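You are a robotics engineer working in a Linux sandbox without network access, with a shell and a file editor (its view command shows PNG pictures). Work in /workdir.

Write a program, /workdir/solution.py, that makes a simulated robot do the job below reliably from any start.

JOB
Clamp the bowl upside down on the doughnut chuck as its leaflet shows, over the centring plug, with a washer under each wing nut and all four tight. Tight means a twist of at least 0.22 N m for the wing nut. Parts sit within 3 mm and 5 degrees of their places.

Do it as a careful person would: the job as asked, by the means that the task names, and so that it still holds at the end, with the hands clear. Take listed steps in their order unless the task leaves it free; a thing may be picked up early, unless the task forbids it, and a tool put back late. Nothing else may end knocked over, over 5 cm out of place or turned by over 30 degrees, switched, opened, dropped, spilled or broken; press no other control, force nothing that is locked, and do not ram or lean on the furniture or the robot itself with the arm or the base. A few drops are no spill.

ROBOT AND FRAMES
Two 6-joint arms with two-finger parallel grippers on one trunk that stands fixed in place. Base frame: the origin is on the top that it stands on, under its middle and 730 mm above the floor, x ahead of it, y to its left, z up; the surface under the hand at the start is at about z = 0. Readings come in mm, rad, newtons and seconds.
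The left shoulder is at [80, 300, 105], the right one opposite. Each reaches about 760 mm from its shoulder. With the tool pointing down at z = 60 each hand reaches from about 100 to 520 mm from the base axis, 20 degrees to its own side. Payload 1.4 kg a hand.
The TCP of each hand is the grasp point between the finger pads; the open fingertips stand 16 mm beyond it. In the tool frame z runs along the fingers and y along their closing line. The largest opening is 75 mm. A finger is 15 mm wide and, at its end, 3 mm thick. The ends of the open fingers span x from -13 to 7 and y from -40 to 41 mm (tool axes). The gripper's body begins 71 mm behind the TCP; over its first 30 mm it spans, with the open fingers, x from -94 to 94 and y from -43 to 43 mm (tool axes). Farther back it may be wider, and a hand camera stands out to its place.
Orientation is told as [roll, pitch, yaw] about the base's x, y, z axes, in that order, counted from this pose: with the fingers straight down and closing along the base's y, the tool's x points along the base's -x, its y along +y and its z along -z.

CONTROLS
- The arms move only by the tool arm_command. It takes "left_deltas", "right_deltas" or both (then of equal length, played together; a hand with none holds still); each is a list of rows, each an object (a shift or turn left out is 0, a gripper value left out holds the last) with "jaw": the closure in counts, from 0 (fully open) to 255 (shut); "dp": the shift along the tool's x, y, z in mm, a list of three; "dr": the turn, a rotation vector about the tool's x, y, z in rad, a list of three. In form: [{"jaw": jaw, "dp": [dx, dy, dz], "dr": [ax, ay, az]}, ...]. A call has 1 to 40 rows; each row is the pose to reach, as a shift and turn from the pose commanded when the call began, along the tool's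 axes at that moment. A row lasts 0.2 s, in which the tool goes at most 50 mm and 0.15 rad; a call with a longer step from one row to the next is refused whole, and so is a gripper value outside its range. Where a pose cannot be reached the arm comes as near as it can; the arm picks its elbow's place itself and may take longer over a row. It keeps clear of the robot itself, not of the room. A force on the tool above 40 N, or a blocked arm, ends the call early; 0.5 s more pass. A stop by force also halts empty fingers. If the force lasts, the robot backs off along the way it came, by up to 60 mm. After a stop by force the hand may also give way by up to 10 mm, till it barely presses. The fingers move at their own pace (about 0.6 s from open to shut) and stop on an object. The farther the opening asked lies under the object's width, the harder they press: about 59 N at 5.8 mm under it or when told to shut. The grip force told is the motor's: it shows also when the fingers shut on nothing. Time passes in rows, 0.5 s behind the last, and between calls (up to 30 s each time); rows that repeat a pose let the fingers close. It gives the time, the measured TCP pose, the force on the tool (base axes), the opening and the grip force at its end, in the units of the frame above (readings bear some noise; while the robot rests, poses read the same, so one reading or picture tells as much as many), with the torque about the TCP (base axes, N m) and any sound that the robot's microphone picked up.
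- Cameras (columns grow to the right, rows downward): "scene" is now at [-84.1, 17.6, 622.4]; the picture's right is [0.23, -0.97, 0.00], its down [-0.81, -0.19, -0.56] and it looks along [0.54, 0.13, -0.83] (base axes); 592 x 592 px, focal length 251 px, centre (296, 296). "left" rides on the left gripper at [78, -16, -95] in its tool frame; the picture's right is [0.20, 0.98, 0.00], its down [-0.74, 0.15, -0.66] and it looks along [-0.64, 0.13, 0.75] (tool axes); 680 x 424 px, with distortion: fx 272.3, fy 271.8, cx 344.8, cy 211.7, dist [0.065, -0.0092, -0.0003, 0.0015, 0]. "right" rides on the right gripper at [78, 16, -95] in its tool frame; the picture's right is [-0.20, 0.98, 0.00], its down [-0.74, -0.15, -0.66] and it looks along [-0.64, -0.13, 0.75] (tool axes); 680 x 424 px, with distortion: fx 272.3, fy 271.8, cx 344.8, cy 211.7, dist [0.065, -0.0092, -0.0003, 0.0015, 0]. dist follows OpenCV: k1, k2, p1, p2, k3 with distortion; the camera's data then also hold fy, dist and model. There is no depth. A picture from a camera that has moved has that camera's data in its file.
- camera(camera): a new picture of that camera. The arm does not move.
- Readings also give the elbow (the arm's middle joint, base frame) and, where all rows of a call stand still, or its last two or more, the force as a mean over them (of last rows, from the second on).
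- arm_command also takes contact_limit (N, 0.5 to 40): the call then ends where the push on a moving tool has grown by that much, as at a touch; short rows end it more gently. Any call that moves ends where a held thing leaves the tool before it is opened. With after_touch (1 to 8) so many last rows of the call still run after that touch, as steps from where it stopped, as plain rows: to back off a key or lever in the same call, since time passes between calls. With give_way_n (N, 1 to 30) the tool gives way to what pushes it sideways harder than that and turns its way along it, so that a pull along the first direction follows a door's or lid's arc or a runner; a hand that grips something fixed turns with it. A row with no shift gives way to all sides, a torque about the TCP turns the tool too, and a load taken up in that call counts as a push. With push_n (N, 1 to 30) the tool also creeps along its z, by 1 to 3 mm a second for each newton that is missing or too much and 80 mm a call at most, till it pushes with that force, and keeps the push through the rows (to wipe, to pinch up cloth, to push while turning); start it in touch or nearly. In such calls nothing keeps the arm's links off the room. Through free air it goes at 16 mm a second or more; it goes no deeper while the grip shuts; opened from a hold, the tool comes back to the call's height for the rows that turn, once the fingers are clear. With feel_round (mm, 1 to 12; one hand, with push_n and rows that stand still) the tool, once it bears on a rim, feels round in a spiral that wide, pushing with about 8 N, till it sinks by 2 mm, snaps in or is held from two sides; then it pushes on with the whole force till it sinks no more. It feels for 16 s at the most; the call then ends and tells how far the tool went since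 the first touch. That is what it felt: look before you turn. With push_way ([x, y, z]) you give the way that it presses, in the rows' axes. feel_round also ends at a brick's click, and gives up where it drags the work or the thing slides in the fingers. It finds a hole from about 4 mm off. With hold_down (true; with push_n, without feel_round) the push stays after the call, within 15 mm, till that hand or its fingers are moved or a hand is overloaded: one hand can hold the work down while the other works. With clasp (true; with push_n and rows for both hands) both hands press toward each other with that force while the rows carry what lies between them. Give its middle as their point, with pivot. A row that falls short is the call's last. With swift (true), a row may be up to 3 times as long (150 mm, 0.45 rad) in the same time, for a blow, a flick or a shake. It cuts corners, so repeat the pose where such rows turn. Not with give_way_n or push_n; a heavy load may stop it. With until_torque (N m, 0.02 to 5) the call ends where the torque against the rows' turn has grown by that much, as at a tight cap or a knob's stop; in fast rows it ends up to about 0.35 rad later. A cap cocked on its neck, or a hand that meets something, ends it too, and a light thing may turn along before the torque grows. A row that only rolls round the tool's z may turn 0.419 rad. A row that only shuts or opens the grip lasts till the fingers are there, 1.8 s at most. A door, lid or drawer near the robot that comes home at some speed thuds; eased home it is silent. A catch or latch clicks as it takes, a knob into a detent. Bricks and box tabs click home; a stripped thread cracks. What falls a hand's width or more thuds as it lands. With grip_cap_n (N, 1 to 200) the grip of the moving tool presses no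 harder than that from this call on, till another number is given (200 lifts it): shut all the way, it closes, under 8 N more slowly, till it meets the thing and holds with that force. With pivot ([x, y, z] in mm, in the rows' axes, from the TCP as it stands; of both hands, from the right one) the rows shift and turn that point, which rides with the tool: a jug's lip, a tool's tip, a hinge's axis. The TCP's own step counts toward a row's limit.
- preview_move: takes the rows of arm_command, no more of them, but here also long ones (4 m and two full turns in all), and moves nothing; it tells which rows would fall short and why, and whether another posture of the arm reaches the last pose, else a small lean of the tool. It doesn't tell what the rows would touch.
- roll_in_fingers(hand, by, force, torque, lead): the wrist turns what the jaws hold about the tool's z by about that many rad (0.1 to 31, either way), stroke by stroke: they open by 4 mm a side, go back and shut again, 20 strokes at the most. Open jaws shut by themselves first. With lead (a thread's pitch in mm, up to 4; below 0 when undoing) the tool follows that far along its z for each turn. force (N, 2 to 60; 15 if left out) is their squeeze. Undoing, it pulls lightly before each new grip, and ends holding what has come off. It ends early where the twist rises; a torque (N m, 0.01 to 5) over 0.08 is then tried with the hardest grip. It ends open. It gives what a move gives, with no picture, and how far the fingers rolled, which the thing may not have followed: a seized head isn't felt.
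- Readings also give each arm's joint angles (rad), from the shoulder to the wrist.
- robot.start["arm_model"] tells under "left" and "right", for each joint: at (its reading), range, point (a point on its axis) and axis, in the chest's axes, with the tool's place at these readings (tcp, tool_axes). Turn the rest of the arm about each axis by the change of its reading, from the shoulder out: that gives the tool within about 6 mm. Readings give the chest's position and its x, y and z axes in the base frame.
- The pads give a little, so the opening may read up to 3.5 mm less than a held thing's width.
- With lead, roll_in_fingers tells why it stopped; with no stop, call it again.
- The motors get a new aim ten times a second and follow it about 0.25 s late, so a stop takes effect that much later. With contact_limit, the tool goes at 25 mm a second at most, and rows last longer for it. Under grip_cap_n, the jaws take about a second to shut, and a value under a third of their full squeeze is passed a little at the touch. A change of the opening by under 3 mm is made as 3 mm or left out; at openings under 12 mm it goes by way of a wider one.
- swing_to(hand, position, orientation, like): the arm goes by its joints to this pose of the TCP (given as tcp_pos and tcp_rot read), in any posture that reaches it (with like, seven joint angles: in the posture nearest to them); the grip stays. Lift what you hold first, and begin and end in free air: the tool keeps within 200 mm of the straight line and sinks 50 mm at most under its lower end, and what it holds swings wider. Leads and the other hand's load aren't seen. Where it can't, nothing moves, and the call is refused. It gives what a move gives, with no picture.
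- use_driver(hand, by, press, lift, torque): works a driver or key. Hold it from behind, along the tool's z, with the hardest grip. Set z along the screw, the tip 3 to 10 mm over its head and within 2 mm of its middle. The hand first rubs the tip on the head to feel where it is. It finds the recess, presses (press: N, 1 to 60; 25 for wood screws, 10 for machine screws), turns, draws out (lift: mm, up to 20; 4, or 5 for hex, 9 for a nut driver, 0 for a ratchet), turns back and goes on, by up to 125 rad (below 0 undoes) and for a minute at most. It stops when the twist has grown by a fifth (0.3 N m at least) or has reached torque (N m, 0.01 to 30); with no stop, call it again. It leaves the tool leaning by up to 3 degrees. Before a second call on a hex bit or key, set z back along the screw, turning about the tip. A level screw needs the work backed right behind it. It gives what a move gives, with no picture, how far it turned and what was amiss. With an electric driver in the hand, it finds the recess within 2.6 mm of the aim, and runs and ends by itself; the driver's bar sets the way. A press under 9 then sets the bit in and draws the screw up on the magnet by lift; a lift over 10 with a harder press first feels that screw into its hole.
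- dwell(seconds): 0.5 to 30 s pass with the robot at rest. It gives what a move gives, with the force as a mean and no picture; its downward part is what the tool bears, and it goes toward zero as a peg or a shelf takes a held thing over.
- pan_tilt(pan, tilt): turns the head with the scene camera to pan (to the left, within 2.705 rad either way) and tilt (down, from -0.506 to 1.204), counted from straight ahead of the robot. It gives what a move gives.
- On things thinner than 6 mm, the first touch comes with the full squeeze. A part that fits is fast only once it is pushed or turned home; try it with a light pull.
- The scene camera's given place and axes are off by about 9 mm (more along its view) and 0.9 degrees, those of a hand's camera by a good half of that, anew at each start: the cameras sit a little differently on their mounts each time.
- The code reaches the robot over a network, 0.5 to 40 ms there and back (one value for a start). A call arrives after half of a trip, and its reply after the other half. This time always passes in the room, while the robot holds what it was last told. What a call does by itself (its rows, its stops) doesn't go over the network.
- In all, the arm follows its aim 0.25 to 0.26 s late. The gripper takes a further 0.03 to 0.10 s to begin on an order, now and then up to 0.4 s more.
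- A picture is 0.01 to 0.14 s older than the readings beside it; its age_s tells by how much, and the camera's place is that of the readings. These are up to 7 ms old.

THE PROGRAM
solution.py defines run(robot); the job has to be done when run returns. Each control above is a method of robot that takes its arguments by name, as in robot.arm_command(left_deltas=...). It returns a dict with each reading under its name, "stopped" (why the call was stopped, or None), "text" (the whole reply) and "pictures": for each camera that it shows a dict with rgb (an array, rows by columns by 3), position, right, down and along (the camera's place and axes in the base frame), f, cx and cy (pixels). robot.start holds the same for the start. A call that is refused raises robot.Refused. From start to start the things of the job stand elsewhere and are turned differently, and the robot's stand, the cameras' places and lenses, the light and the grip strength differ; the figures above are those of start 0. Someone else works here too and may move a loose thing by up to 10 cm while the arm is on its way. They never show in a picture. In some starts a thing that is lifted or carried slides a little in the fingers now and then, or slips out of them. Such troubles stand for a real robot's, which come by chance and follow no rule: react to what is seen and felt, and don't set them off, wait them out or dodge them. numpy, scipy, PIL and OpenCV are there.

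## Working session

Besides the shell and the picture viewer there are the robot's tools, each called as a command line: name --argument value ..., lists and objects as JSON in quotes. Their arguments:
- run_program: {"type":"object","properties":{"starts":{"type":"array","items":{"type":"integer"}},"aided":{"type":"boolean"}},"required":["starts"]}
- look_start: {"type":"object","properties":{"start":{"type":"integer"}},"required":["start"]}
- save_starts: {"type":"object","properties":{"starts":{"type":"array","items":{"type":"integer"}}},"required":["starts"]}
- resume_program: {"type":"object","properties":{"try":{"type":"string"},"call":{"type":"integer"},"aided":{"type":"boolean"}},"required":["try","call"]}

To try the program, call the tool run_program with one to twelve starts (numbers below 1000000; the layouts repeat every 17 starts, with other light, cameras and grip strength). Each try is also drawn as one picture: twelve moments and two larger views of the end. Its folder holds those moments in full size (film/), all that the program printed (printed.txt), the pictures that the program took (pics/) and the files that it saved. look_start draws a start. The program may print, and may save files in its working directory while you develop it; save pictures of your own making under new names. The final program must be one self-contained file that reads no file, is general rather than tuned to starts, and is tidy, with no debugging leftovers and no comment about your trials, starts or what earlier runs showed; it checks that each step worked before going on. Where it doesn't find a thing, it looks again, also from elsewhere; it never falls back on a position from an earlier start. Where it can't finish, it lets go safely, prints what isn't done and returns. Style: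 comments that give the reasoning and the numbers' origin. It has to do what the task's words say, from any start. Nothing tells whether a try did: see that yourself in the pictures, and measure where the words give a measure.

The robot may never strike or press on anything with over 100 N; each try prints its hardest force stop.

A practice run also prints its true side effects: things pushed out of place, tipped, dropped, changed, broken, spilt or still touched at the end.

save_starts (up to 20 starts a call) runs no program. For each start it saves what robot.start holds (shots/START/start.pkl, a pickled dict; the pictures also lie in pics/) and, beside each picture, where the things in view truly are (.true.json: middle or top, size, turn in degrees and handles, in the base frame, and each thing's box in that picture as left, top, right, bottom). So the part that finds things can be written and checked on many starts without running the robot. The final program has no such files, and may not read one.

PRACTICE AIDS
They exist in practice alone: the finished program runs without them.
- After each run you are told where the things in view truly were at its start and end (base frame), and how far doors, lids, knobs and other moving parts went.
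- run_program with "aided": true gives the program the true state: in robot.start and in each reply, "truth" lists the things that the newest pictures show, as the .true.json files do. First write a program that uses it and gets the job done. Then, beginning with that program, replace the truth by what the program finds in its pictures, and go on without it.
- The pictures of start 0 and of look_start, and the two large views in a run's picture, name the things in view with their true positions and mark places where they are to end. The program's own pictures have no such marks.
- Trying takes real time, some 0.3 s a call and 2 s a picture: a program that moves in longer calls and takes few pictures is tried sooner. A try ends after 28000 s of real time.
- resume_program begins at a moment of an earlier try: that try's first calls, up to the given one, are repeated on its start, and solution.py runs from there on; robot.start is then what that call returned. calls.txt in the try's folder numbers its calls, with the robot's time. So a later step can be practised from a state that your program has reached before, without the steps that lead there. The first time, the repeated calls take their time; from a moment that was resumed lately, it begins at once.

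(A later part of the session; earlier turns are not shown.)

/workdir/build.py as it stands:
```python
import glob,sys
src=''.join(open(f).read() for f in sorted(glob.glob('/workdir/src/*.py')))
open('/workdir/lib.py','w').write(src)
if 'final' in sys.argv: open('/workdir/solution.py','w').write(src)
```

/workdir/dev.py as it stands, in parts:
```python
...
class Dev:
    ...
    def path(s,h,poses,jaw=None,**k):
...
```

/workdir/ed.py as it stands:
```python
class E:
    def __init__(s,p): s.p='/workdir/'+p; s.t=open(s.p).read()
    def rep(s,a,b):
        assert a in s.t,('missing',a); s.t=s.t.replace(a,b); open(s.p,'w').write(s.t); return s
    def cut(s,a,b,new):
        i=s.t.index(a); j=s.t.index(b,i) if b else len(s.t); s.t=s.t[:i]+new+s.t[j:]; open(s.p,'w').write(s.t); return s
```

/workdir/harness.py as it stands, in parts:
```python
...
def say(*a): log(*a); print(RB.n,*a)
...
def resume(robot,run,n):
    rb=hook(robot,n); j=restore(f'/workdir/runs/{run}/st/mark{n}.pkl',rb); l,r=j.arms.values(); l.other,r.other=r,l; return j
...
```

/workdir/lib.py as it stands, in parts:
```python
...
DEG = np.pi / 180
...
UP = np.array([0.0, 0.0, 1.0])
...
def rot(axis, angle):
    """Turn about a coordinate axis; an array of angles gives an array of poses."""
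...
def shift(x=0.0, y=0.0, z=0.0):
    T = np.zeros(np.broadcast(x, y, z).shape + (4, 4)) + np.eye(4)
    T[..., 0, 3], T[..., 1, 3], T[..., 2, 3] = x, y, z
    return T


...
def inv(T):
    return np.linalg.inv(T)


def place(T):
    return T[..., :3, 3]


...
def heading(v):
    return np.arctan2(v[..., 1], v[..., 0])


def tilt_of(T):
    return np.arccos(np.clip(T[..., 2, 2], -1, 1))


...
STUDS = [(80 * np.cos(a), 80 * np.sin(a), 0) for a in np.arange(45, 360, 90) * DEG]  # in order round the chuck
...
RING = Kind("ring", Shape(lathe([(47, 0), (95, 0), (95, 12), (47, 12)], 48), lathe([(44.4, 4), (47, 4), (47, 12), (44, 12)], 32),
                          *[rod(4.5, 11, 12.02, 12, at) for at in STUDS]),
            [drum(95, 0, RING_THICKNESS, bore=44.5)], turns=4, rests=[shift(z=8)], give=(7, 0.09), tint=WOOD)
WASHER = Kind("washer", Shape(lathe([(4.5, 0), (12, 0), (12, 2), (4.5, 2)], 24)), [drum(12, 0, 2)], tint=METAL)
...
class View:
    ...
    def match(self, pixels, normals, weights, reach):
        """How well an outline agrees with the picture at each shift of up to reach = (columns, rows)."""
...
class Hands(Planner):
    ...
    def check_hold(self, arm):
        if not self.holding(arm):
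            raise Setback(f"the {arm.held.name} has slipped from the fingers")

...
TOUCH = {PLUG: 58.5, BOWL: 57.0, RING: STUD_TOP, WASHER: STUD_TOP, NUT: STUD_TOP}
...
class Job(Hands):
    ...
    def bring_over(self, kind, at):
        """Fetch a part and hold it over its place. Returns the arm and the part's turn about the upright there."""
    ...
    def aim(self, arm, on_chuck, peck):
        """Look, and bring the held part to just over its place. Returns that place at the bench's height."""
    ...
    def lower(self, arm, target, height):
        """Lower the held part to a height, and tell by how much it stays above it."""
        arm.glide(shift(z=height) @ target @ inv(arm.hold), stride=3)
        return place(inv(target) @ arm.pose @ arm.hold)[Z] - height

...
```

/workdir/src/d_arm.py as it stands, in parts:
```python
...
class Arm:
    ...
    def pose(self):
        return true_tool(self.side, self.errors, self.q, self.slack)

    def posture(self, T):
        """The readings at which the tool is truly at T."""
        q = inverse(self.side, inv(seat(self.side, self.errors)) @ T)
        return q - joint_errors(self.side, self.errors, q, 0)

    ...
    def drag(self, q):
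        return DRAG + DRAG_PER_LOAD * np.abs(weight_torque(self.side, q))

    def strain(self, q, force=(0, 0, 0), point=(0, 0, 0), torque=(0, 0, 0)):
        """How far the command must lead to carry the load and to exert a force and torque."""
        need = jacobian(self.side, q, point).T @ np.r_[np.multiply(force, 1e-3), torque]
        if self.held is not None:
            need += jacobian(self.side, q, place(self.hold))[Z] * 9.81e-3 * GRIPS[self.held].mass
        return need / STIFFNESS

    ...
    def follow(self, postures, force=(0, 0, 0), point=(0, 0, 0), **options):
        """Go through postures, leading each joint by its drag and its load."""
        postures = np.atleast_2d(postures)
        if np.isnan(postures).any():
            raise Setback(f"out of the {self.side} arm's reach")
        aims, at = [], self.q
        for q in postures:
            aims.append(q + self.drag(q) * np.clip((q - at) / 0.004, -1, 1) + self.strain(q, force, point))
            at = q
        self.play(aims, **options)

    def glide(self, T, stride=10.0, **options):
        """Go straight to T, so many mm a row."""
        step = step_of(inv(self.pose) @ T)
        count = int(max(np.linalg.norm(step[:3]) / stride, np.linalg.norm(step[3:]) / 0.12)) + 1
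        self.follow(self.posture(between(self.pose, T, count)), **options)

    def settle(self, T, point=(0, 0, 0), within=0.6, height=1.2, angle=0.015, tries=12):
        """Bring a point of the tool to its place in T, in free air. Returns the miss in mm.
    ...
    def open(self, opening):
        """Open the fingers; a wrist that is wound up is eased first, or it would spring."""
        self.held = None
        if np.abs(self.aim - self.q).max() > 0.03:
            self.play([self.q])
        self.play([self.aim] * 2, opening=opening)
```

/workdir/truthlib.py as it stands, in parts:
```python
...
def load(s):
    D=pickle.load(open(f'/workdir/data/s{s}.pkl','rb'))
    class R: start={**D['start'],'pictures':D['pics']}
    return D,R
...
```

```bash
cd /workdir; cat > pk.py <<'EOF'
import re,sys,glob
for f in sorted(sum((glob.glob(f'runs/{p}*/log.txt') for p in sys.argv[1:]),[])):
    out=[];cur=None;n=0;lean=''
    for l in open(f):
        m=re.match(r'(\d+) plan (\w+) (.*?) \[.*lean (\d+) w .*-> None',l)
        if m: cur=m[3];n=0;lean=m[2][0]+m[4]
        if re.search(r'lower to (98.5|52.5|51.0) ',l): n+=1
        if cur and n and ('seated' in l or 'SETBACK' in l or 'reach ' in l): out.append(f"{cur[:2]}{lean}:{n}{'!' if 'SETBACK' in l else ''}"); cur=None
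    print(f.split('/')[1],*out)
EOF
python3 pk.py 02 03; cat src/i_look.py src/j_survey.py
```

```text
020_start18
020_start20
021_start18
021_start20
022_start18 plr3:1 bor10:1 rir34:14!
022_start20
024_start18
024_start20
025_start18
025_start20
026_start18 plr3:1
026_start20 plr10:1
027_start18 plr3:1 bor10:1 rir34:1 war5:1 war17:1 war32:1 war40:2
027_start20 plr10:1 bor10:1 ril18:1 war12:1 wal12:4! war10:1 war28:1 war40:11
028_start20
028_start23
029_start18
030_start18
031_start18
032_start18
033_start18
034_start18
035_start19 plr2:1 bor10:1 ril19:1 war5:2 war3:6!
035_start21 plr10:1 bor18:1 rir10:1 war5:1 war3:1 war3:1 war5:2 wir2:1 wir2:1 wir3:1 wir10:1
035_start22 plr10:1 bor17:1 rir3:1 war10:1 war3:1 war5:1 war20:1
035_start23 plr10:1 bor10:1 ril19:1 war20:4 wal12:1 war32:1 war10:1! war10:1 wir17:1 wir2:1 wir5:1 wir10:1
036_start21
038_start20 plr10:1 bor18:1 ril19:1 wal12:1 war17:2 war40:2 wal25:14! war10:1 wil25:1! wir2:1
038_start26 plr10:1 bor10:1 ril16:1 war5:1 war20:1 war33:1 wal20:1 wir2:1 wir2:1
038_start28 plr3:1 bor10:1 rir48:14! rir2:1 war2:1 war3:1 war5:2 war5:1 wir2:1 wir3:1
038_start30 plr17:1 bor62:1 rir5:1 war13:3 war5:1


# ---------------------------------------------------------------- looking for things

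# robot: its own parts that are in the way; fits: of the things that were sighted in the picture
Shot = collections.namedtuple("Shot", "eye view robot fits")
LIMBS = [(link, Shape(brick(low, high))) for link, low, high in ARM_BOXES]
MAST = Shape(rod(55, 0, 75, 12), rod(30, 75, 450, 8))


class Lookout(Bench):
    """Takes pictures, finds things in them, and keeps the calibration up to date."""

    def __init__(self, robot):
        super().__init__(robot)
        self.robot = robot
        self.calibration = Calibration(self.arms)

    def shoot(self, arm=None):
        name = arm.side if arm else "scene"
        return self.develop(self.robot.camera(camera=name)["pictures"][name], arm)

    def develop(self, picture, arm):
        shot = Shot(Eye(picture, arm), View.of(picture), [], {})
        if arm:
            self.sight_fingers(shot, arm)
            tool = inv(shot.eye.on_tool(arm.errors))
            shot.robot.append((hand_shape(arm.width), tool))
            if arm.held is not None:
                shot.robot.append((arm.held.shape, tool @ arm.hold))
        back = inv(self.camera(shot))
        shot.robot.append((MAST, back))
        for other in self.arms.values():
            if other is not arm:
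                shot.robot.extend((shape, back @ other.links(other.q)[link]) for link, shape in LIMBS)
        return shot

    def sight_fingers(self, shot, arm):
        """The fingers in the picture tell how the camera sits on the hand. A few sightings are enough."""
        count = sum(thing is None and eye.name == arm.side for eye, thing, *_ in self.calibration.sightings)
        if arm.held is None and count < 8:
            kind = fingers(arm.width)
            guess, spread = self.calibration.expect(shot.eye, kind, np.eye(4), on_tool=True)
            fit = shot.view.locate(kind, [guess], spread, [(Shape(PALM), guess)], self.rng)
            if fit and fit.support > 0.5:
                self.calibration.add(shot.eye, kind, None, fit)
                self.calibration.adjust()

    def camera(self, shot):
        return shot.eye.pose(self.calibration.errors[shot.eye.name])

    def blockers(self, shot, but=None):
        back = inv(self.camera(shot))
        return shot.robot + [(thing.kind.shape, back @ thing.pose) for thing in self.things if thing is not but]

    def tinted(self, shot, kind, T):
        """Does the surface differ from the bench around it as this kind's does?"""
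        a, b, c = apply(T, kind.shape.triangles[kind.shape.facing(place(inv(T)))]).swapaxes(0, 1)
        area = np.linalg.norm(np.cross(b - a, c - a), axis=1)
        inside = self.rng.choice((a + b + c) / 3, 60, p=area / area.sum())
        around = apply(T, 1.35 * kind.shape.radius * rot(Z, np.arange(40))[:, :3, X])
        colours = []
        for points in (inside, around):
            columns, rows = shot.view.project(points[shot.view.shows(points)]).astype(int).T
            colours.append(np.median(shot.view.lab[rows, columns], axis=0))
        return (colours[0] - colours[1]) @ kind.tint[0] > kind.tint[1]

    def scan(self, shot, kind, floor=0.0, count=6):
        """Likely poses of a kind on a level surface, from matching its plan with the picture as seen from above."""
        camera, view = self.camera(shot), shot.view
        scale = 1.2 * (camera[Z, 3] - floor) / view.focal[0]
        x, y = np.meshgrid(*[np.arange(-230, 231) * scale + at for at in place(camera)[:2] + 130 * scale * camera[:2, Z]])
        height = floor + {CHUCK: CHUCK_TOP, BOWL: 5}.get(kind, kind.rests[0][Z, 3] + kind.shape.middle[Z] * (kind is not NUT))
        points = apply(inv(camera), np.dstack([x, y, np.full(x.shape, height)]))
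        above = View(cv2.remap(view.lab, view.project(points).astype(np.float32), None, cv2.INTER_LINEAR), (1, 1), (0, 0))
        above.grain = view.grain
        free = view.in_sight(points[1::3, 1::3], self.blockers(shot))
        above.tensor[..., 1:] *= cv2.resize(cv2.erode(free.astype(np.uint8), None), x.shape)[..., None]
        poses = [T @ rest for rest in kind.rests for T in kind.headings(2 if kind is RING else max(0.07, 2.5 * scale / kind.shape.radius))]
        scores = []
        for T in poses:
            points, along, weights = kind.shape.outline(apply(inv(T), [(10, 10, 1e4)])[0], T[Z, :3], 70)
            normals = np.cross(along @ T[:3, :3].T, UP)[:, :2]
            scores.append(above.match(230 + apply(T, points)[:, :2] / scale, normals, weights, np.array([230, 230])))
        which, score = np.argmax(scores, axis=0), np.max(scores, axis=0)
        for _ in range(count):
            _, best, _, (column, row) = cv2.minMaxLoc(score)
            cv2.circle(score, (column, row), int(0.7 * kind.shape.radius / scale), 0, -1)
            yield shift(x[row, column], y[row, column], floor) @ poses[which[row, column]]

    def scan_for_leaflet(self, shot, count=6):
        """It has no plan to speak of, so its face is tried all over the bench, in strides of 90 mm."""
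        back, view, options = inv(self.camera(shot)), shot.view, []
        for x, y, yaw in itertools.product(range(200, 1000, 90), range(-720, 721, 90), np.arange(-180, 60, 6) * DEG):
            T = back @ shift(x, y) @ rot(Z, yaw)
            if place(inv(T @ SHEET))[Z] > 150 and view.shows(apply(T, [LEAFLET.shape.middle]))[0]:
                _, pixels, normals, weights, shown = view.trace(LEAFLET.shape, T, [], 80)
                _, score, _, at = cv2.minMaxLoc(view.match(pixels, normals, weights, np.array([14, 14])))
                middle = apply(T, [LEAFLET.shape.middle])
                slide = view.motion(middle, place(T))[0, :, :3] @ back[:3, :2]
                options.append((score * shown, shift(*np.linalg.solve(slide, np.subtract(at, 14))) @ inv(back) @ T))
        return [pose for _, pose in sorted(options, key=lambda o: -o[0])[:count]]

    def spot(self, shot, kind, floor=0.0, count=6):
        """Things of a kind that a picture shows and that are not known yet, as fits, the best first."""
        back, blockers, fits = inv(self.camera(shot)), self.blockers(shot), []
        spread = turned(back) @ np.diag(kind.spread(15 if kind is LEAFLET else 4, 0.08) ** 2) @ turned(back).T
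        for pose in self.scan_for_leaflet(shot) if kind is LEAFLET else self.scan(shot, kind, floor, count):
            # The plan says little about the turn of what stands tall.
            tall = kind is CHUCK or (kind is NUT and tilt_of(pose) < 0.5)
            guesses = back @ pose @ (kind.headings(0.2) if tall else [np.eye(4)])
            fit = shot.view.locate(kind, guesses, spread + Calibration.floor(shot.eye, kind, guesses[0]), blockers, self.rng, 2)
            if fit and fit.shown > 0.4 and (kind.tint is None or self.tinted(shot, kind, fit.pose)):
                fits.append(fit)
        return sorted(fits, key=lambda fit: -fit.merit)


# ---------------------------------------------------------------- knowing where everything is

# In the order in which they hide each other least.
STOCK = {LEAFLET: 1, RING: 1, CHUCK: 1, BOARD: 1, BOWL: 1, PLUG: 1, REST: 1, WASHER: 4, NUT: 4}
SPOTS = np.array([(x, y, 0) for x in range(-50, 900, 50) for y in range(-750, 751, 50)], float)


class Survey(Lookout):
    """Keeps the list of things true: sights them in every picture, and searches for those that are missing."""

    def __init__(self, robot):
        super().__init__(robot)
        self.leads = []                   # (merit, kind, pose) of what may be a missing thing
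        self.seen = np.zeros(len(SPOTS))  # how well each spot of the bench has been searched
        self.lost_at = {}                 # where a kind was last known to be
        self.decoys = []                  # where something looked like a missing thing from one side only

    def enter(self, kind, pose, spread):
        self.things.append(Thing(kind, pose, spread))
        self.calibration.enter(self.things[-1])
        return self.things[-1]

    def revise(self, thing, pose, spread):
        """Note that a thing has been moved to a pose."""
        thing.pose, thing.guess, thing.spread, thing.sights = pose, pose, np.array(spread), []
        self.calibration.enter(thing)

    def renew(self, thing):
        """Enter a thing anew, as one that may have been nudged since it was seen."""
        self.things.remove(thing)
        return self.enter(thing.kind, thing.pose, (2.5, 2.5, 0.6, 0.03, 0.03, 0.1 if thing.kind.turns else 1e-3))

    def lose(self, thing):
        if thing in self.things:
            self.things.remove(thing)
            self.note_loss(thing.kind, thing.middle)

    def note_loss(self, kind, point):
        self.lost_at[kind] = point * [1, 1, 0]
        self.seen[:] = 0

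    def missing(self, kind):
        return STOCK[kind] - len(self.all_of(kind)) - sum(arm.held is kind for arm in self.arms.values())

    def record(self, shot, thing, fit):
        shot.fits[thing] = fit
        self.calibration.add(shot.eye, thing.kind, thing, fit)
        thing.misses = 0
        if shot.eye.name != "scene":
            thing.sights.append(unit(thing.middle - place(self.camera(shot))))

    def adopt(self, shot, kind, fit):
        """Enter a thing that was spotted, as resting on a level surface."""
        pose = self.camera(shot) @ fit.pose
        if kind.give is FLAT:
            pose = level(pose)
            pose[Z, 3] = self.floor_under(place(pose))
        thing = self.enter(kind, pose, kind.spread(40, 1.0))
        self.record(shot, thing, fit)
        self.calibration.adjust()
        return thing

    def sight(self, shot, thing):
        """Fit a known thing near where it should show. Bare bench gives a support near 0.1, clutter 0.3."""
        kind, blockers = thing.kind, self.blockers(shot, thing)
        guess, spread = self.calibration.expect(shot.eye, kind, thing.pose, thing)
        distance = np.linalg.norm(apply(guess, [kind.shape.middle]))
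        shown = shot.view.trace(kind.shape, guess, blockers, 60)[-1]
        if distance > (300 if kind.small else 1000 if shot.eye.name == "scene" else 650) or shown < (0.35 if kind.small else 0.2):
            return
        doubt = np.sqrt(np.trace(spread[:3, :3]))
        fit = shot.view.locate(kind, [guess], spread, blockers, self.rng, tries=4 if doubt > 2 else 2)
        if fit and fit.merit > (0.28 if kind is NUT and doubt < 4 else 0.42):
            self.record(shot, thing, fit)
            if doubt > 4:
                self.calibration.adjust()
        elif shown > 0.75 and distance < 450:
            thing.misses += 1

    def look(self, arm=None):
        """Take a picture and learn from it where things are, where they have gone, and where to look for them."""
        shot = self.shoot(arm)
        for thing in sorted(self.things, key=lambda thing: (thing.kind.small, -len(thing.sights))):
            self.sight(shot, thing)
            if thing.misses >= 3 and not (thing.done or thing.kind.small or thing.kind in (CHUCK, LEAFLET)):
                self.lose(thing)
        if shot.fits:
            self.calibration.adjust(1)
        return shot

    def note_leads(self, shot, kinds):
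        for kind in kinds:
            if self.missing(kind) > 0:
                self.leads += [(fit.merit, kind, self.camera(shot) @ fit.pose) for fit in self.spot(shot, kind, count=5)]

    def look_at(self, target, distances, unlike=()):
        """Look at a point with a hand's camera: from high above, where bare metal shows bright, but unlike earlier sights."""
        for farther in (1, 1.4, 2):
            options = []
            for arm in self.arms.values():
                if arm.held is None:
                    q, sight = self.viewpoints(arm, target, np.multiply(distances, farther), 45)
                    alike = np.max(sight @ np.reshape([*unlike, UP], (-1, 3)).T, axis=1, initial=-1)
                    cost = (np.arccos(-sight[:, Z]) + 1.5 * np.maximum(0.5 - np.arccos(alike.clip(-1, 1)), 0)
                            + 0.04 * np.linalg.norm(q - arm.q, axis=1))
                    options += [(cost[k], arm, q[k]) for k in np.argsort(cost)[:1]]
            if options:
                _, arm, q = min(options, key=lambda option: option[0])
                self.travel(arm, q, opening=OPEN, margin=35)
                return self.look(arm)
        return None

    def look_closely(self, kind, pose, unlike=()):
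        return self.look_at(apply(pose, [kind.shape.middle])[0], (175, 215) if kind.small else (230, 300), unlike)

    def check(self, thing, sights=1):
        """Look at a thing until it has been seen so often; lose it if three pictures do not show it."""
        tried = list(thing.sights)
        for _ in range(sights + 2):
            if len(thing.sights) >= sights or thing not in self.things:
                break
            shot = self.look_closely(thing.kind, thing.pose, tried)
            if shot:
                tried.append(unit(thing.middle - place(self.camera(shot))))
        if not thing.sights:
            self.lose(thing)
        return thing in self.things

    def search_further(self, kind):
        """Look at the part of the bench that is likeliest to hold the kind and has been searched least."""
        known = np.array([thing.middle for thing in self.things])
        near = self.lost_at.get(kind, np.median(known, axis=0))
        reach = np.min([np.linalg.norm(SPOTS - place(T), axis=1) for T in SHOULDER.values()], axis=0)
        likely = np.exp(-np.linalg.norm(SPOTS - near, axis=1) / 250) * (reach < 780) * (distance_to(self.obstacles(top=False), SPOTS) > 0)
        apart = np.linalg.norm(SPOTS[:, None] - SPOTS, axis=2)
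        best = np.argmax(np.exp(-(apart / 110) ** 2) @ (likely * np.exp(-self.seen)))
        shot = self.look_at(SPOTS[best], (260, 330))
        self.seen += np.exp(-(apart[best] / 80) ** 2)
        return shot

    def note_searched(self, shot):
        points = apply(inv(self.camera(shot)), SPOTS)
        shown = shot.view.in_sight(points, self.blockers(shot), border=20)
        self.seen += 3 * shown * (self.camera(shot)[Z, 3] / np.linalg.norm(points, axis=1)) ** 8

    def spot_anywhere(self, shot, kind):
        """What has been lost may have fallen on something else."""
        fits = self.spot(shot, kind)
        for thing in self.things:
            if kind in self.lost_at and thing.kind in FLOORS and thing in shot.fits:
                floor = thing.pose[Z, 3] + FLOORS[thing.kind]
                fits += [fit for fit in self.spot(shot, kind, floor)
                         if abs(self.floor_under(place(self.camera(shot) @ fit.pose)) - floor) < 1]
        return sorted(fits, key=lambda fit: -fit.merit)

    def find(self, kind):
        """Search for one more thing of a kind: follow the best lead, or else look where no picture has looked."""
        for _ in range(24):
            self.leads = [(merit, k, pose) for merit, k, pose in self.leads if merit > (0.33 if k is NUT else 0.45)
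                          and all(np.linalg.norm(place(pose) - thing.middle) > 1.3 * k.shape.radius for thing in self.all_of(k))]
            mine = [lead for lead in self.leads if lead[1] is kind]
            if mine:
                pose = max(mine, key=lambda lead: lead[0])[2]
                shot = self.look_closely(kind, pose)
            else:
                shot = self.search_further(kind)
            found = []
            if shot:
                self.note_searched(shot)
                self.note_leads(shot, [other for other in (BOARD, BOWL, PLUG, REST) if other is not kind])
                for fit in self.spot_anywhere(shot, kind):
                    at = self.camera(shot) @ fit.pose
                    if fit.merit > (0.45 if kind is NUT else 0.58) and np.linalg.norm(place(fit.pose)) < (270 if kind.small else 450):
                        taken = [thing.middle for thing in self.all_of(kind)] + self.decoys
                        if self.missing(kind) > 0 and all(np.linalg.norm(place(at) - point) > kind.shape.radius for point in taken):
                            found.append(self.adopt(shot, kind, fit))
                    else:
                        self.leads.append((fit.merit, kind, at))
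            for thing in found:
                if kind.small and self.check(thing, 2) and len(thing.sights) < 2:
                    self.things.remove(thing)
                    self.decoys.append(thing.middle)
            if mine:
                self.leads = [lead for lead in self.leads if lead[1] is not kind or np.linalg.norm(place(lead[2] - pose)) > 25]
            if self.missing(kind) <= 0:
                return
        self.decoys = []
        raise Setback(f"no {kind.name} to be found")

    def take_stock(self):
        """See to it that all things of the job are known."""
        for kind in (RING, CHUCK, BOARD, BOWL, PLUG, WASHER, NUT):
            if kind is WASHER and self.missing(kind) > 0:
                self.look_at_pegs()
            if self.missing(kind) > 0:
                self.find(kind)

    def look_at_pegs(self):
        """Which pegs hold washers? The board may have been moved, so it is all looked at afresh."""
        board = self.all_of(BOARD)[0]
        self.things = [thing for thing in self.things if thing is not board and not
                       (thing.kind is WASHER and abs(thing.pose[Z, 3] - PEG_SHOULDER) < 3)]
        if not self.check(self.enter(BOARD, board.pose, BOARD.spread(10, 0.1)), 2):
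            self.find(BOARD)
        hoped, tried = [self.enter(WASHER, self.all_of(BOARD)[0].pose @ shift(x, y, PEG_SHOULDER), (1.5, 1.5, 0.5, 0.02, 0.02, 1e-3))
                        for x, y, _ in PEGS], []
        for washer in hoped * 2:
            if not washer.sights and washer.misses < 2:
                shot = self.look_closely(WASHER, washer.pose, tried)
                tried += [unit(washer.middle - place(self.camera(shot)))] if shot else []
        self.things = [thing for thing in self.things if thing.sights or thing not in hoped]

    def overview(self):
        """Find the large things with the head's camera, before and after the arms have made way."""
        shots = [self.develop(self.robot.start["pictures"]["scene"], None)]
        for arm in self.arms.values():
            arm.follow([np.r_[arm.q[0], PARKED[1:]], PARKED])
        for pans in ((0.45, -0.45), (0, 0.9, -0.9)):
            for pan in pans:
                self.robot.pan_tilt(pan=pan, tilt=0.95)
                shots.append(self.shoot())
            for kind, enough in ((LEAFLET, 0.42), (RING, 0.6), (CHUCK, 0.55), (BOARD, 0.6), (BOWL, 0.6), (PLUG, 0.65), (REST, 0.55)):
                if self.missing(kind):
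                    fits = [(fit, shot) for shot in shots for fit in self.spot(shot, kind, count=4)]
                    fits.sort(key=lambda pair: -pair[0].merit)
                    self.leads += [(fit.merit, kind, self.camera(shot) @ fit.pose) for fit, shot in fits]
                    if fits and fits[0][0].merit > enough:
                        thing = self.adopt(fits[0][1], kind, fits[0][0])
                        for shot in shots:
                            if thing not in shot.fits:
                                self.sight(shot, thing)
            if not (self.missing(LEAFLET) or self.missing(CHUCK)):
                return
        raise Setback("the chuck and its leaflet are not to be seen")

    def calibrate(self, arm):
        """Look at the large things nearest to the arm from postures as unlike each other as can be."""
        postures = [arm.q]
        for count, rank in enumerate((0, 0, 1, 1, 2, 0, 1)):
            large = sorted((thing for thing in self.things if thing.kind in (CHUCK, RING, BOARD, BOWL, PLUG)),
                           key=lambda thing: np.linalg.norm(thing.middle - place(SHOULDER[arm.side])))
            for farther in (1, 1.4, 2):
                q, _ = self.viewpoints(arm, large[rank % len(large)].middle, np.multiply((230, 320), farther), 50)
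                if len(q) > 5:
                    novelty = np.linalg.norm(q[:, None] - postures, axis=2).min(axis=1)
                    postures.append(q[np.argmax(novelty) if count else np.argmin(novelty)])
                    self.travel(arm, postures[-1], opening=30 if count == 1 else OPEN, margin=50)
                    shot = self.look(arm)
                    if count > 2:
                        self.note_leads(shot, (RING, BOARD, BOWL, PLUG, REST, NUT))
                    break
```

```bash
cd /workdir; grep MARK runs/038_start20/log.txt runs/038_start28/log.txt | cut -c1-110; awk '$1>=275 && $1<=420' runs/038_start20/log.txt | grep -v -e settle -e look | cut -c1-170 | head -40
```

```text
runs/038_start20/log.txt:6 MARK next 1 after finding the chuck robot 8s cpu 29s
runs/038_start20/log.txt:35 MARK next 2 after calibrating the left arm robot 121s cpu 22s
runs/038_start20/log.txt:51 MARK next 3 after calibrating the right arm robot 176s cpu 13s
runs/038_start20/log.txt:125 MARK next 4 after fitting the plug robot 346s cpu 59s
runs/038_start20/log.txt:145 MARK next 5 after fitting the bowl robot 381s cpu 3s
runs/038_start20/log.txt:181 MARK next 6 after fitting the ring robot 429s cpu 3s
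runs/038_start20/log.txt:208 MARK next 7 after fitting washer 1 robot 465s cpu 2s
runs/038_start20/log.txt:245 MARK next 8 after fitting washer 2 robot 512s cpu 3s
runs/038_start20/log.txt:273 MARK next 9 after fitting washer 3 robot 548s cpu 3s
runs/038_start20/log.txt:443 MARK next 10 after fitting washer 4 robot 725s cpu 13s
runs/038_start20/log.txt:608 MARK next 11 after fitting wing nut 1 robot 1061s cpu 32s
runs/038_start28/log.txt:6 MARK next 1 after finding the chuck robot 9s cpu 29s
runs/038_start28/log.txt:21 MARK next 2 after calibrating the left arm robot 87s cpu 14s
runs/038_start28/log.txt:37 MARK next 3 after calibrating the right arm robot 150s cpu 13s
runs/038_start28/log.txt:146 MARK next 4 after fitting the plug robot 409s cpu 56s
runs/038_start28/log.txt:168 MARK next 5 after fitting the bowl robot 444s cpu 3s
runs/038_start28/log.txt:345 MARK next 6 after fitting the ring robot 641s cpu 19s
runs/038_start28/log.txt:371 MARK next 7 after fitting washer 1 robot 683s cpu 2s
runs/038_start28/log.txt:392 MARK next 8 after fitting washer 2 robot 714s cpu 2s
runs/038_start28/log.txt:425 MARK next 9 after fitting washer 3 robot 755s cpu 4s
runs/038_start28/log.txt:445 MARK next 10 after fitting washer 4 robot 787s cpu 4s
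runs/038_start28/log.txt:538 MARK next 11 after fitting wing nut 1 robot 1025s cpu 12s
runs/038_start28/log.txt:634 MARK next 12 after fitting wing nut 2 robot 1279s cpu 12s
281 shut 22.1 46.3 [313.66 321.81  27.58] lean 25
284 in hand [-0.56 -0.1  -0.27] [-0.28 -0.16  0.09] vs truth [ 1.    0.4  -0.32]
291 lower to 98.5 stays 1.2 [ 0.82 -0.57 -1.91 -0.02]
292 lower to 92.5 stays 6.5 [ 0.74 -0.76 -2.38 -0.  ]
294 in hand [ 0.01 -0.04 -0.07] [ 0.08 -0.06 -0.05] vs truth [ 1.08 -0.3  -0.88]
303 lower to 98.5 stays 5.6 [ 0.41 -0.37 -1.39  0.02]
305 in hand [-0.01 -0.04 -0.06] [ 0.08 -0.22 -0.05] vs truth [ 1.88 -0.48 -1.58]
312 lower to 98.5 stays 7.1 [ 0.64 -0.51 -2.11 -0.02]
314 in hand [-0.04 -0.01 -0.08] [ 0.09  1.48 -0.05] vs truth [ 1.8   0.6  -1.11]
321 lower to 98.5 stays 2.2 [ 0.25  0.03 -0.53  0.02]
322 lower to 92.5 stays 7.1 [ 1.05 -0.99 -3.53  0.02]
324 in hand [-0.06 -0.03 -0.13] [ 0.09 -1.3  -0.05] vs truth [ 1.42 -0.38 -1.18]
338 lower to 98.5 stays 6.9 [ 0.77 -0.83 -2.46 -0.01]
340 in hand [-0.   -0.01 -0.08] [ 0.07  0.68 -0.03] vs truth [ 1.72  0.08 -1.03]
354 lower to 98.5 stays 6.4 [ 0.63 -0.19 -1.58 -0.01]
356 in hand [-0.06 -0.02 -0.15] [ 0.   -1.64 -0.01] vs truth [ 1.59 -0.39 -1.18]
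360 lower to 98.5 stays 6.9 [ 0.04  0.12 -0.18 -0.03]
362 in hand [-0.01 -0.02 -0.01] [ 0.06  0.07 -0.03] vs truth [ 2.14  0.46 -1.31]
370 lower to 98.5 stays 2.0 [ 0.22  0.18 -0.14 -0.03]
371 lower to 92.5 stays 7.7 [ 0.71 -0.5  -2.63 -0.03]
373 in hand [ 0.   -0.01 -0.03] [ 0.05 -0.07 -0.02] vs truth [ 1.63 -0.29 -0.58]
378 lower to 98.5 stays 3.7 [-0.35  0.55  0.91  0.03]
380 in hand [-0.01 -0.02 -0.06] [ 0.13 -0.35 -0.06] vs truth [ 1.58  0.36 -1.13]
387 lower to 98.5 stays 7.2 [ 1.1  -0.85 -3.21 -0.04]
389 in hand [-0.05 -0.   -0.03] [ 0.12  0.63 -0.05] vs truth [ 1.5   0.52 -0.44]
393 lower to 98.5 stays 6.4 [ 1.26 -1.43 -4.06 -0.03]
395 in hand [-0.1   0.01 -0.11] [ 0.31  1.19 -0.14] vs truth [ 1.54  0.48 -1.36]
400 lower to 98.5 stays 6.6 [ 0.73 -0.51 -1.95 -0.01]
402 in hand [-0.06 -0.01 -0.08] [ 0.03 -0.66 -0.02] vs truth [ 1.12 -0.58 -1.02]
411 lower to 98.5 stays 5.6 [ 0.28 -0.05 -0.95 -0.  ]
413 in hand [ 0.01 -0.01 -0.17] [-0.08 -1.47  0.03] vs truth [ 2.31 -0.3  -0.89]
416 lower to 98.5 stays 6.9 [ 0.06  0.07 -0.52  0.05]
417 SETBACK the washer does not go on
419 in hand [-0.22  0.04  0.08] [-0.05  0.36  0.03] vs truth [ 2.23 -0.53 -0.43]
```

```bash
cd /workdir; cat > e2.py <<'EOF'
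from ed import E
E('src/d_arm.py').rep('''        for q in postures:
            aims.append(q + self.drag(q) * np.clip((q - at) / 0.004, -1, 1) + self.strain(q, force, point))''','''        for q, push in zip(postures, np.broadcast_to(force, (len(postures), 3))):
            aims.append(q + self.drag(q) * np.clip((q - at) / 0.004, -1, 1) + self.strain(q, push, point))''').rep('"""Go through postures, leading each joint by its drag and its load."""','"""Go through postures, leading each joint by its drag, its load and a force (or one for each posture)."""')
EOF
python3 e2.py; python3 build.py; cat > exp_rub.py <<'EOF'
import sys; sys.path.insert(0,'/workdir')
from harness import *
def height(arm,target): return place(inv(target)@arm.pose@arm.hold)
def rub(j,arm,target,lo,hi,press,side,n=20):
    phase=np.arange(n)*0.95; grow=np.linspace(lo,hi,n)[:,None]; way=np.c_[np.cos(phase),np.sin(phase),0*phase]*grow
    z=height(arm,target)[Z]-1
    tools=shift(*(2.5*way+z*UP).T)@target@rot(Z,0.03*grow[:,0]*np.sin(1.7*phase)*(arm.held is RING))@inv(arm.hold)
    arm.follow(arm.posture(tools),force=side*way-press*UP,point=place(arm.hold))
    return height(arm,target)
def run(robot):
    s28=robot.start['left_gripper_width']>0 and os.getcwd().endswith('28')
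    j=resume(robot,'038_start28',168) if s28 else resume(robot,'038_start20',273)
    for a in j.arms.values(): a.unlucky=[]
    kind,at=(RING,(0,0,0)) if s28 else (WASHER,STUDS[3]); rng=np.random.default_rng(1)
    arm,on=j.bring_over(kind,at); say(arm.side,180-tilt_of(arm.pose)/DEG)
    for k in range(24):
        press,side=[(3,2),(3,3.5),(5,3),(5,5)][k%4]
        if k%2==0: t0=j.aim(arm,on,(0,0))
        off=rng.normal(0,1.7,2); yaw=rng.normal(0,.6); target=shift(*off)@t0@rot(Z,yaw*DEG)
        above=shift(z=TOUCH[kind]+4)@target@inv(arm.hold); arm.glide(above); arm.settle(above,place(arm.hold),within=1,tries=3)
        j.lower(arm,target,TOUCH[kind]-2); out=[]
        for lo,hi in ((.2,.7),(.7,1.2),(1.2,1.5),(1.5,.5)):
            h=rub(j,arm,target,lo,hi,press,side); out.append(h-[0,0,TOUCH[kind]])
            if h[Z]<TOUCH[kind]-8: break
        say(press,side,off.round(1),f'{yaw:.1f}',*[o.round(1) for o in out])
        arm.glide(shift(z=TOUCH[kind]+14)@shift(*place(arm.pose@arm.hold)[:2])@rot(Z,heading(target[:3,X]))@inv(arm.hold),stride=4)
        j.check_hold(arm)
EOF
cp exp_rub.py solution.py
```

```text
(no output)
```

resume_program --try "038_start28" --call 168 --aided true

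```text
start 28: the program crashed; ended at 866 s after 229 calls; force stops 0; side effects: none; picture: runs/040_start28/film.png
truly, at the start (base frame, mm): centring plug middle [109.0, -577.0, 13.0], turned 112.0 degrees; turned bowl middle [365.0, -604.0, 28.0], turned -82.0 degrees; plywood clamp ring middle [481.0, 235.0, 18.0], turned 156.0 degrees; steel washer middle [98.0, 162.0, 19.0], turned -58.0 degrees; steel washer middle [128.0, 115.0, 19.0], turned -58.0 degrees; steel washer middle [158.0, 68.0, 19.0], turned -58.0 degrees; steel washer middle [188.0, 20.0, 19.0], turned -58.0 degrees; wing nut middle [159.0, -138.0, 6.0], turned -45.0 degrees; wing nut middle [217.0, -179.0, 6.0], turned -70.0 degrees; wing nut middle [218.0, -94.0, 6.0], turned 118.0 degrees; wing nut middle [443.0, -107.0, 6.0], turned -161.0 degrees; ring rest middle [468.0, 129.0, 8.0], turned -96.0 degrees; chuck leaflet middle [584.0, -510.0, 133.0], turned -90.0 degrees; long peg board middle [163.0, 104.0, 11.0], turned -58.0 degrees
truly, at the end (base frame, mm): turned bowl middle [306.0, -386.0, 76.0], turned -67.0 degrees; plywood clamp ring middle [306.0, -386.0, 86.0], turned 0.0 degrees; steel washer middle [98.0, 162.0, 19.0], turned -58.0 degrees; steel washer middle [128.0, 115.0, 19.0], turned -58.0 degrees; steel washer middle [158.0, 68.0, 19.0], turned -58.0 degrees; steel washer middle [188.0, 20.0, 19.0], turned -58.0 degrees; wing nut middle [159.0, -138.0, 6.0], turned -45.0 degrees; wing nut middle [217.0, -179.0, 6.0], turned -70.0 degrees; wing nut middle [218.0, -94.0, 6.0], turned 118.0 degrees; wing nut middle [443.0, -107.0, 6.0], turned -161.0 degrees; chuck leaflet middle [584.0, -510.0, 133.0], turned -90.0 degrees; long peg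 board middle [163.0, 104.0, 11.0], turned -58.0 degrees
183 right 54.9335295987335
206 3 2 [0.6 1.4] 0.2 [ 3.6 -2.1  4.4] [4.2 0.9 4.7] [ 2.  -1.9  5.6] [ 0.6 -1.3  1.1]
216 3 3.5 [-2.2  1.5] 0.3 [2.  1.1 5.5] [3.1 1.1 6.3] [ 5.  16.8  4.9] [1.4 1.3 3.4]
227 5 3 [-0.9  1. ] 0.2 [ 1.1  1.1 -6.3] [ -0.9   1.  -18.1]
234 5 5 [0.5 0. ] 0.3 [-3.   0.  -9.4]
246 3 2 [-1.3 -0.3] -0.3 [ 0.1  1.2 -1.3] [ 0.4  1.3 -6.5] [  0.1   0.7 -10.9]
254 3 3.5 [1.  0.1] -0.2 [ 0.3 -2.  -2.6] [-0.1 -1.4 -8.4]
275 5 3 [-1.3 -0.4] 0.0 [-0.9 -1.1 -3.5] [-0.  -1.9 -4.1] [ 0.5 -2.4 -5.2] [-0.2 -2.6 -8.4]
283 5 5 [-0.5  2.2] 0.6 [ 0.6 -2.5 -6.9] [ 4.  -2.1 -6.8] [ 3.7 -2.2 -5.8] [ 1.6 -2.9 -8.9]
294 3 2 [-4.6 -3.2] -0.1 [ 0.4  3.7 -0.6] [-2.4  4.1 -5.7] [ -2.6   4.  -14.4]
299 3 3.5 [-0.7  0.4] 0.1 [-0.4  0.5 -8.1]
308 5 3 [ 3.6 -1.9] -0.2 [-0.9  0.3 -0.5] [ 0.3 -1.7 -1.3] [-2.5 -3.3 -9. ]
315 5 5 [3.5 1.1] 0.4 [ -0.6  -2.6 -12.9]
326 3 2 [-0.9 -2.8] 0.1 [-0.4  0.  -0.3] [ 0.8 -0.3 -0.5] [-0.1 -1.3 -2.2] [-0.8 -1.6 -4.4]
333 3 3.5 [ 0.2 -2.1] -0.4 [ 0.8 13.2 -3.6] [ 0.8 -2.4 -3.2] [ 0.4 -2.4 -2.6] [-0.7 -2.8 -4.5]
347 5 3 [-0.1 -1.6] -0.1 [ -1.3   0.3 -11.8]
351 5 5 [0.2 0.1] -0.3 [  0.7  -0.3 -10.9]
363 3 2 [1.  1.5] 0.2 [ 1.5 -0.4 -1.1] [ 3.4 -0.9 -5.3] [  2.2  -1.1 -10. ]
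370 3 3.5 [-1.4  1.2] -0.3 [ 0.9  1.1 -4.8] [  1.9   1.3 -12.1]
378 5 3 [ 1.5 -1.8] 0.5 [ -1.3  -1.  -11.3]
383 5 5 [-0.  -2.1] -0.2 [ -1.2   0.5 -11.3]
397 SETBACK the right arm stopped short (stopped in row 10 (right hand): the held thing left the tool;
Traceback (most recent call last):
  File "solution.py", line 23, in run
    h=rub(j,arm,target,lo,hi,press,side); out.append(h-[0,0,TOUCH[kind]])
  File "solution.py", line 8, in rub
    arm.follow(arm.posture(tools),force=side*way-press*UP,point=place(arm.hold))
    ~~~~~~~~~~^^^^^^^^^^^^^^^^^^^^^^^^^^^^^^^^^^^^^^^^^^^^^^^^^^^^^^^^^^^^^^^^^^
  File "/workdir/lib.py", line 586, in follow
    self.play(aims, **options)
    ~~~~~~~~~^^^^^^^^^^^^^^^^^
  File "/workdir/harness.py", line 43, in g
    r=f(s,*a,**k)
  File "/workdir/lib.py", line 565, in play
    raise Setback(f"the {self.side} arm stopped short ({reply['stopped'] or 'out of reach'})")
lib.Setback: the right arm stopped short (stopped in row 10 (right hand): the held thing left the tool; the commanded pose is now the measured one)
```

resume_program --try "038_start20" --call 273 --aided true

```text
start 20: the program crashed; ended at 798 s after 123 calls; force stops 0; side effects: bowl ring is still touched; bowl washer is still touched; picture: runs/041_start20/film.png
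truly, at the start (base frame, mm): centring plug middle [198.0, -36.0, 13.0], turned -139.0 degrees; turned bowl middle [306.0, -425.0, 28.0], turned -10.0 degrees; plywood clamp ring middle [603.0, 261.0, 17.0], turned -151.0 degrees; steel washer middle [314.0, 321.0, 19.0], turned -95.0 degrees; steel washer middle [310.0, 265.0, 19.0], turned -95.0 degrees; steel washer middle [305.0, 210.0, 19.0], turned -95.0 degrees; steel washer middle [300.0, 154.0, 19.0], turned -95.0 degrees; wing nut middle [217.0, 177.0, 6.0], turned 155.0 degrees; wing nut middle [503.0, 81.0, 6.0], turned -175.0 degrees; wing nut middle [356.0, 335.0, 14.0], turned 65.0 degrees; wing nut middle [394.0, 245.0, 10.0], turned -97.0 degrees; long peg board middle [331.0, 235.0, 11.0], turned -95.0 degrees; chuck leaflet middle [608.0, -266.0, 133.0], turned -91.0 degrees; ring rest middle [584.0, 328.0, 8.0], turned -121.0 degrees; turned spindle middle [413.0, -700.0, 21.0], turned -90.0 degrees; acorn finial middle [267.0, -686.0, 13.0], turned -90.0 degrees
truly, at the end (base frame, mm): turned bowl middle [354.0, -135.0, 76.0], turned 51.0 degrees; plywood clamp ring middle [355.0, -134.0, 86.0], turned -180.0 degrees; steel washer middle [411.0, -79.0, 99.0], turned -105.0 degrees; steel washer middle [412.0, -191.0, 93.0], turned -135.0 degrees; steel washer middle [299.0, -78.0, 94.0], turned -120.0 degrees; steel washer middle [299.0, -191.0, 96.0], turned -120.0 degrees; wing nut middle [217.0, 177.0, 6.0], turned 155.0 degrees; wing nut middle [503.0, 81.0, 6.0], turned -175.0 degrees; chuck leaflet middle [608.0, -266.0, 133.0], turned -91.0 degrees; long peg board middle [330.0, 235.0, 11.0], turned -95.0 degrees
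281 left 24.88887787459751
295 3 2 [0.6 1.4] 0.2 [ 2.4 -1.1 -7.5] [ 2.6 -1.1 -8.1]
301 3 3.5 [-2.2  1.5] 0.3 [ 4.5  0.6 -8. ] [ 7.1 -0.3 -8.2]
314 5 3 [-0.9  1. ] 0.2 [ 3.8  0.9 -7.1] [ 4.5 -0.2 -7.3] [ 4.7  0.  -7.3] [ 3.4  0.1 -7.7]
324 5 5 [0.5 0. ] 0.3 [ 2.4 -0.8 -7.4] [ 3.4 -0.7 -7.2] [ 3.8 -0.3 -7.6] [ 2.4 -1.2 -7.6]
338 3 2 [-1.3 -0.3] -0.3 [ 2.9  0.6 -6.8] [ 3.2  0.6 -6.5] [ 3.2 -0.9 -6.9] [ 2.4  0.2 -6.8]
348 3 3.5 [1.  0.1] -0.2 [ 1.7 -0.6 -6.6] [ 2.2 -0.7 -7.1] [ 2.6 -0.6 -6.7] [ 1.8 -1.2 -6.5]
364 5 3 [-1.3 -0.4] 0.0 [ 2.8  0.6 -6.9] [ 3.2  0.3 -6.9] [ 3.4  0.7 -6.9] [ 2.7  0.2 -7.3]
374 5 5 [-0.5  2.2] 0.6 [ 4.5 -0.9 -6.7] [ 4.8 -1.7 -6.8] [ 5.2 -1.4 -6.5] [ 4.  -1.1 -7.1]
396 3 2 [-4.6 -3.2] -0.1 [3.7 0.9 1. ] [3.7 3.3 0.3] [ 3.1  4.7 -6. ] [ 2.1  2.7 -6.3]
396 SETBACK out of the left arm's reach
Traceback (most recent call last):
  File "solution.py", line 26, in run
    arm.glide(shift(z=TOUCH[kind]+14)@shift(*place(arm.pose@arm.hold)[:2])@rot(Z,heading(target[:3,X]))@inv(arm.hold),stride=4)
    ~~~~~~~~~^^^^^^^^^^^^^^^^^^^^^^^^^^^^^^^^^^^^^^^^^^^^^^^^^^^^^^^^^^^^^^^^^^^^^^^^^^^^^^^^^^^^^^^^^^^^^^^^^^^^^^^^^^^^^^^^^^
  File "/workdir/lib.py", line 592, in glide
    self.follow(self.posture(between(self.pose, T, count)), **options)
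    ~~~~~~~~~~~^^^^^^^^^^^^^^^^^^^^^^^^^^^^^^^^^^^^^^^^^^^^^^^^^^^^^^^
  File "/workdir/lib.py", line 581, in follow
    raise Setback(f"out of the {self.side} arm's reach")
lib.Setback: out of the left arm's reach
```

```bash
cd /workdir; awk '$1>=443 && $1<=500' runs/038_start20/log.txt | grep -v -e settle | cut -c1-170 | head -40; echo; awk '$1>=130 && $1<=175' runs/038_start30/log.txt | grep -v -e settle | cut -c1-170 | head -30; cat sv.py
```

```text
443 look right leafl 0.49 ring 0.91 bowl 0.60 washe 0.91 washe 0.95 | miss
443 seated washer [ 56.9  -57.43  91.31] tilt 0.6 (array([ 1.62,  0.4 , -1.22]), 0)
443 MARK next 10 after fitting washer 4 robot 725s cpu 13s
443 plan left wing nut [391.66 244.91  22.4 ] lean 25 w 37.8 -> None
446 look left leafl 0.55 wing  0.42 wing  0.55 wing  0.54 | miss
453 shut 37.8 22.7 [390.33 244.96  21.83] lean 25
456 look left leafl 0.49 peg b 0.62 ring 0.71 bowl 0.61 washe 0.64 washe 0.63 | miss washe
456 in hand [-0.83 -0.31  0.79] [-0.03 -0.03  0.29] vs truth [1.31 0.51 0.25]
463 lower to 98.5 stays 5.3 [ 0.86 -0.43 -3.08 -0.01]
469 look left ring 0.76 bowl 0.66 washe 0.64 washe 0.52 washe 0.82 | miss wing 
469 close look wing nut [302.31 -77.35 101.8 ]
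471 look left ring 0.84 bowl 0.68 washe 0.84 washe 0.92 washe 0.80 | miss wing 
471 close look wing nut [302.31 -77.35 101.8 ]
474 look right leafl 0.51 peg b 0.64 ring 0.58 washe 0.63 washe 0.68 | miss wing 
474 close look wing nut [302.31 -77.35 101.8 ]
476 look right peg b 0.68 | miss wing 
476 lose wing nut [302.31 -77.34 111.8 ]
476 SETBACK the wing nut has not stayed on its stud
478 find wing nut
478 search wing nut
481 look left leafl 0.61 peg b 0.77 ring 0.81 bowl 0.74 chuck 0.43 washe 0.89 washe 0.68 | miss
481 adopt wing nut 0.69 [318.32 -62.25  96.27]
481 close look wing nut [310.35 -66.73 100.31]
483 look left leafl 0.63 peg b 0.59 ring 0.88 bowl 0.62 washe 0.81 washe 0.90 washe 0.89 wing  0.65 | miss
483 plan left wing nut [503.37  93.53  14.18] lean 45 w 37.8 -> ('[133.37 -78.05  26.18] lean 35', 'tilt 16')
485 look left leafl 0.58 ring 0.56 bowl 0.56 chuck 0.67 wing  0.67 | miss
491 shut 37.8 21.8 [504.58  92.29  15.01] lean 46
494 look left | miss
494 in hand [-0.16 -0.78 -0.37] [0.75 0.75 0.45] vs truth [ 2.33 -0.25 -0.02]
499 look left wing  0.72 | miss
499 close look wing nut [132.28 -78.77   0.06]

131 lower to 51.0 stays -0.3 [ 0.46  0.01 -0.53 -0.06]
132 lower to 45.0 stays 4.2 [ 2.24 -0.21 -2.51 -0.03]
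135 look right leafl 0.61 | miss
135 close look bowl [ 489.05 -269.16   47.61]
137 look right chuck 0.74 bowl 0.78 | miss
137 close look bowl [ 490.27 -269.53   47.78]
139 look right chuck 0.77 leafl 0.59 bowl 0.72 | miss
139 seated bowl [ 1.03 -1.   47.81] tilt 0.2 (array([ 1.19, -0.1 , -0.6 ]), 0)
139 MARK next 5 after fitting the bowl robot 329s cpu 4s
139 plan right ring [342.56  48.46  21.28] lean 10 w 49.8 -> None
141 look right ring  0.44 ring 0.74 wing  0.71 | miss
152 shut 50.9 59.2 [341.72  45.63  17.78] lean 10
153 SETBACK the ring lies badly in the fingers
155 look right chuck 0.56 | miss
155 in hand [-1.1   0.57 -0.39] [ 0.27 -0.31 -0.98] vs truth [1.12 0.14 0.05]
160 look right ring 0.76 | miss
160 plan right ring [ 245.59 -394.14   20.64] lean 5 w 49.8 -> None
162 look right ring 0.82 | miss
169 shut 50.9 58.9 [ 245.42 -393.75   21.  ] lean 5
172 look right chuck 0.56 peg b 0.72 bowl 0.80 | miss
172 in hand [-0.74  0.    0.03] [-0.38  0.13 -0.3 ] vs truth [ 1.94 -0.04 -1.24]
# sv.py run n1 n2 ... : montage of annotated shots
import sys; from vis import *
a=sys.argv[2:]; sc=float(a.pop(0)) if '.' in a[0] else .55
ims=[cv2.imread(f'runs/{sys.argv[1]}/st/{int(n):04d}.jpg') for n in a]
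for im,n in zip(ims,a): cv2.putText(im,n,(10,40),0,1.3,(0,255,255),3)
tile(ims,2 if len(ims)<5 else 3,'view/c.png',sc)
```

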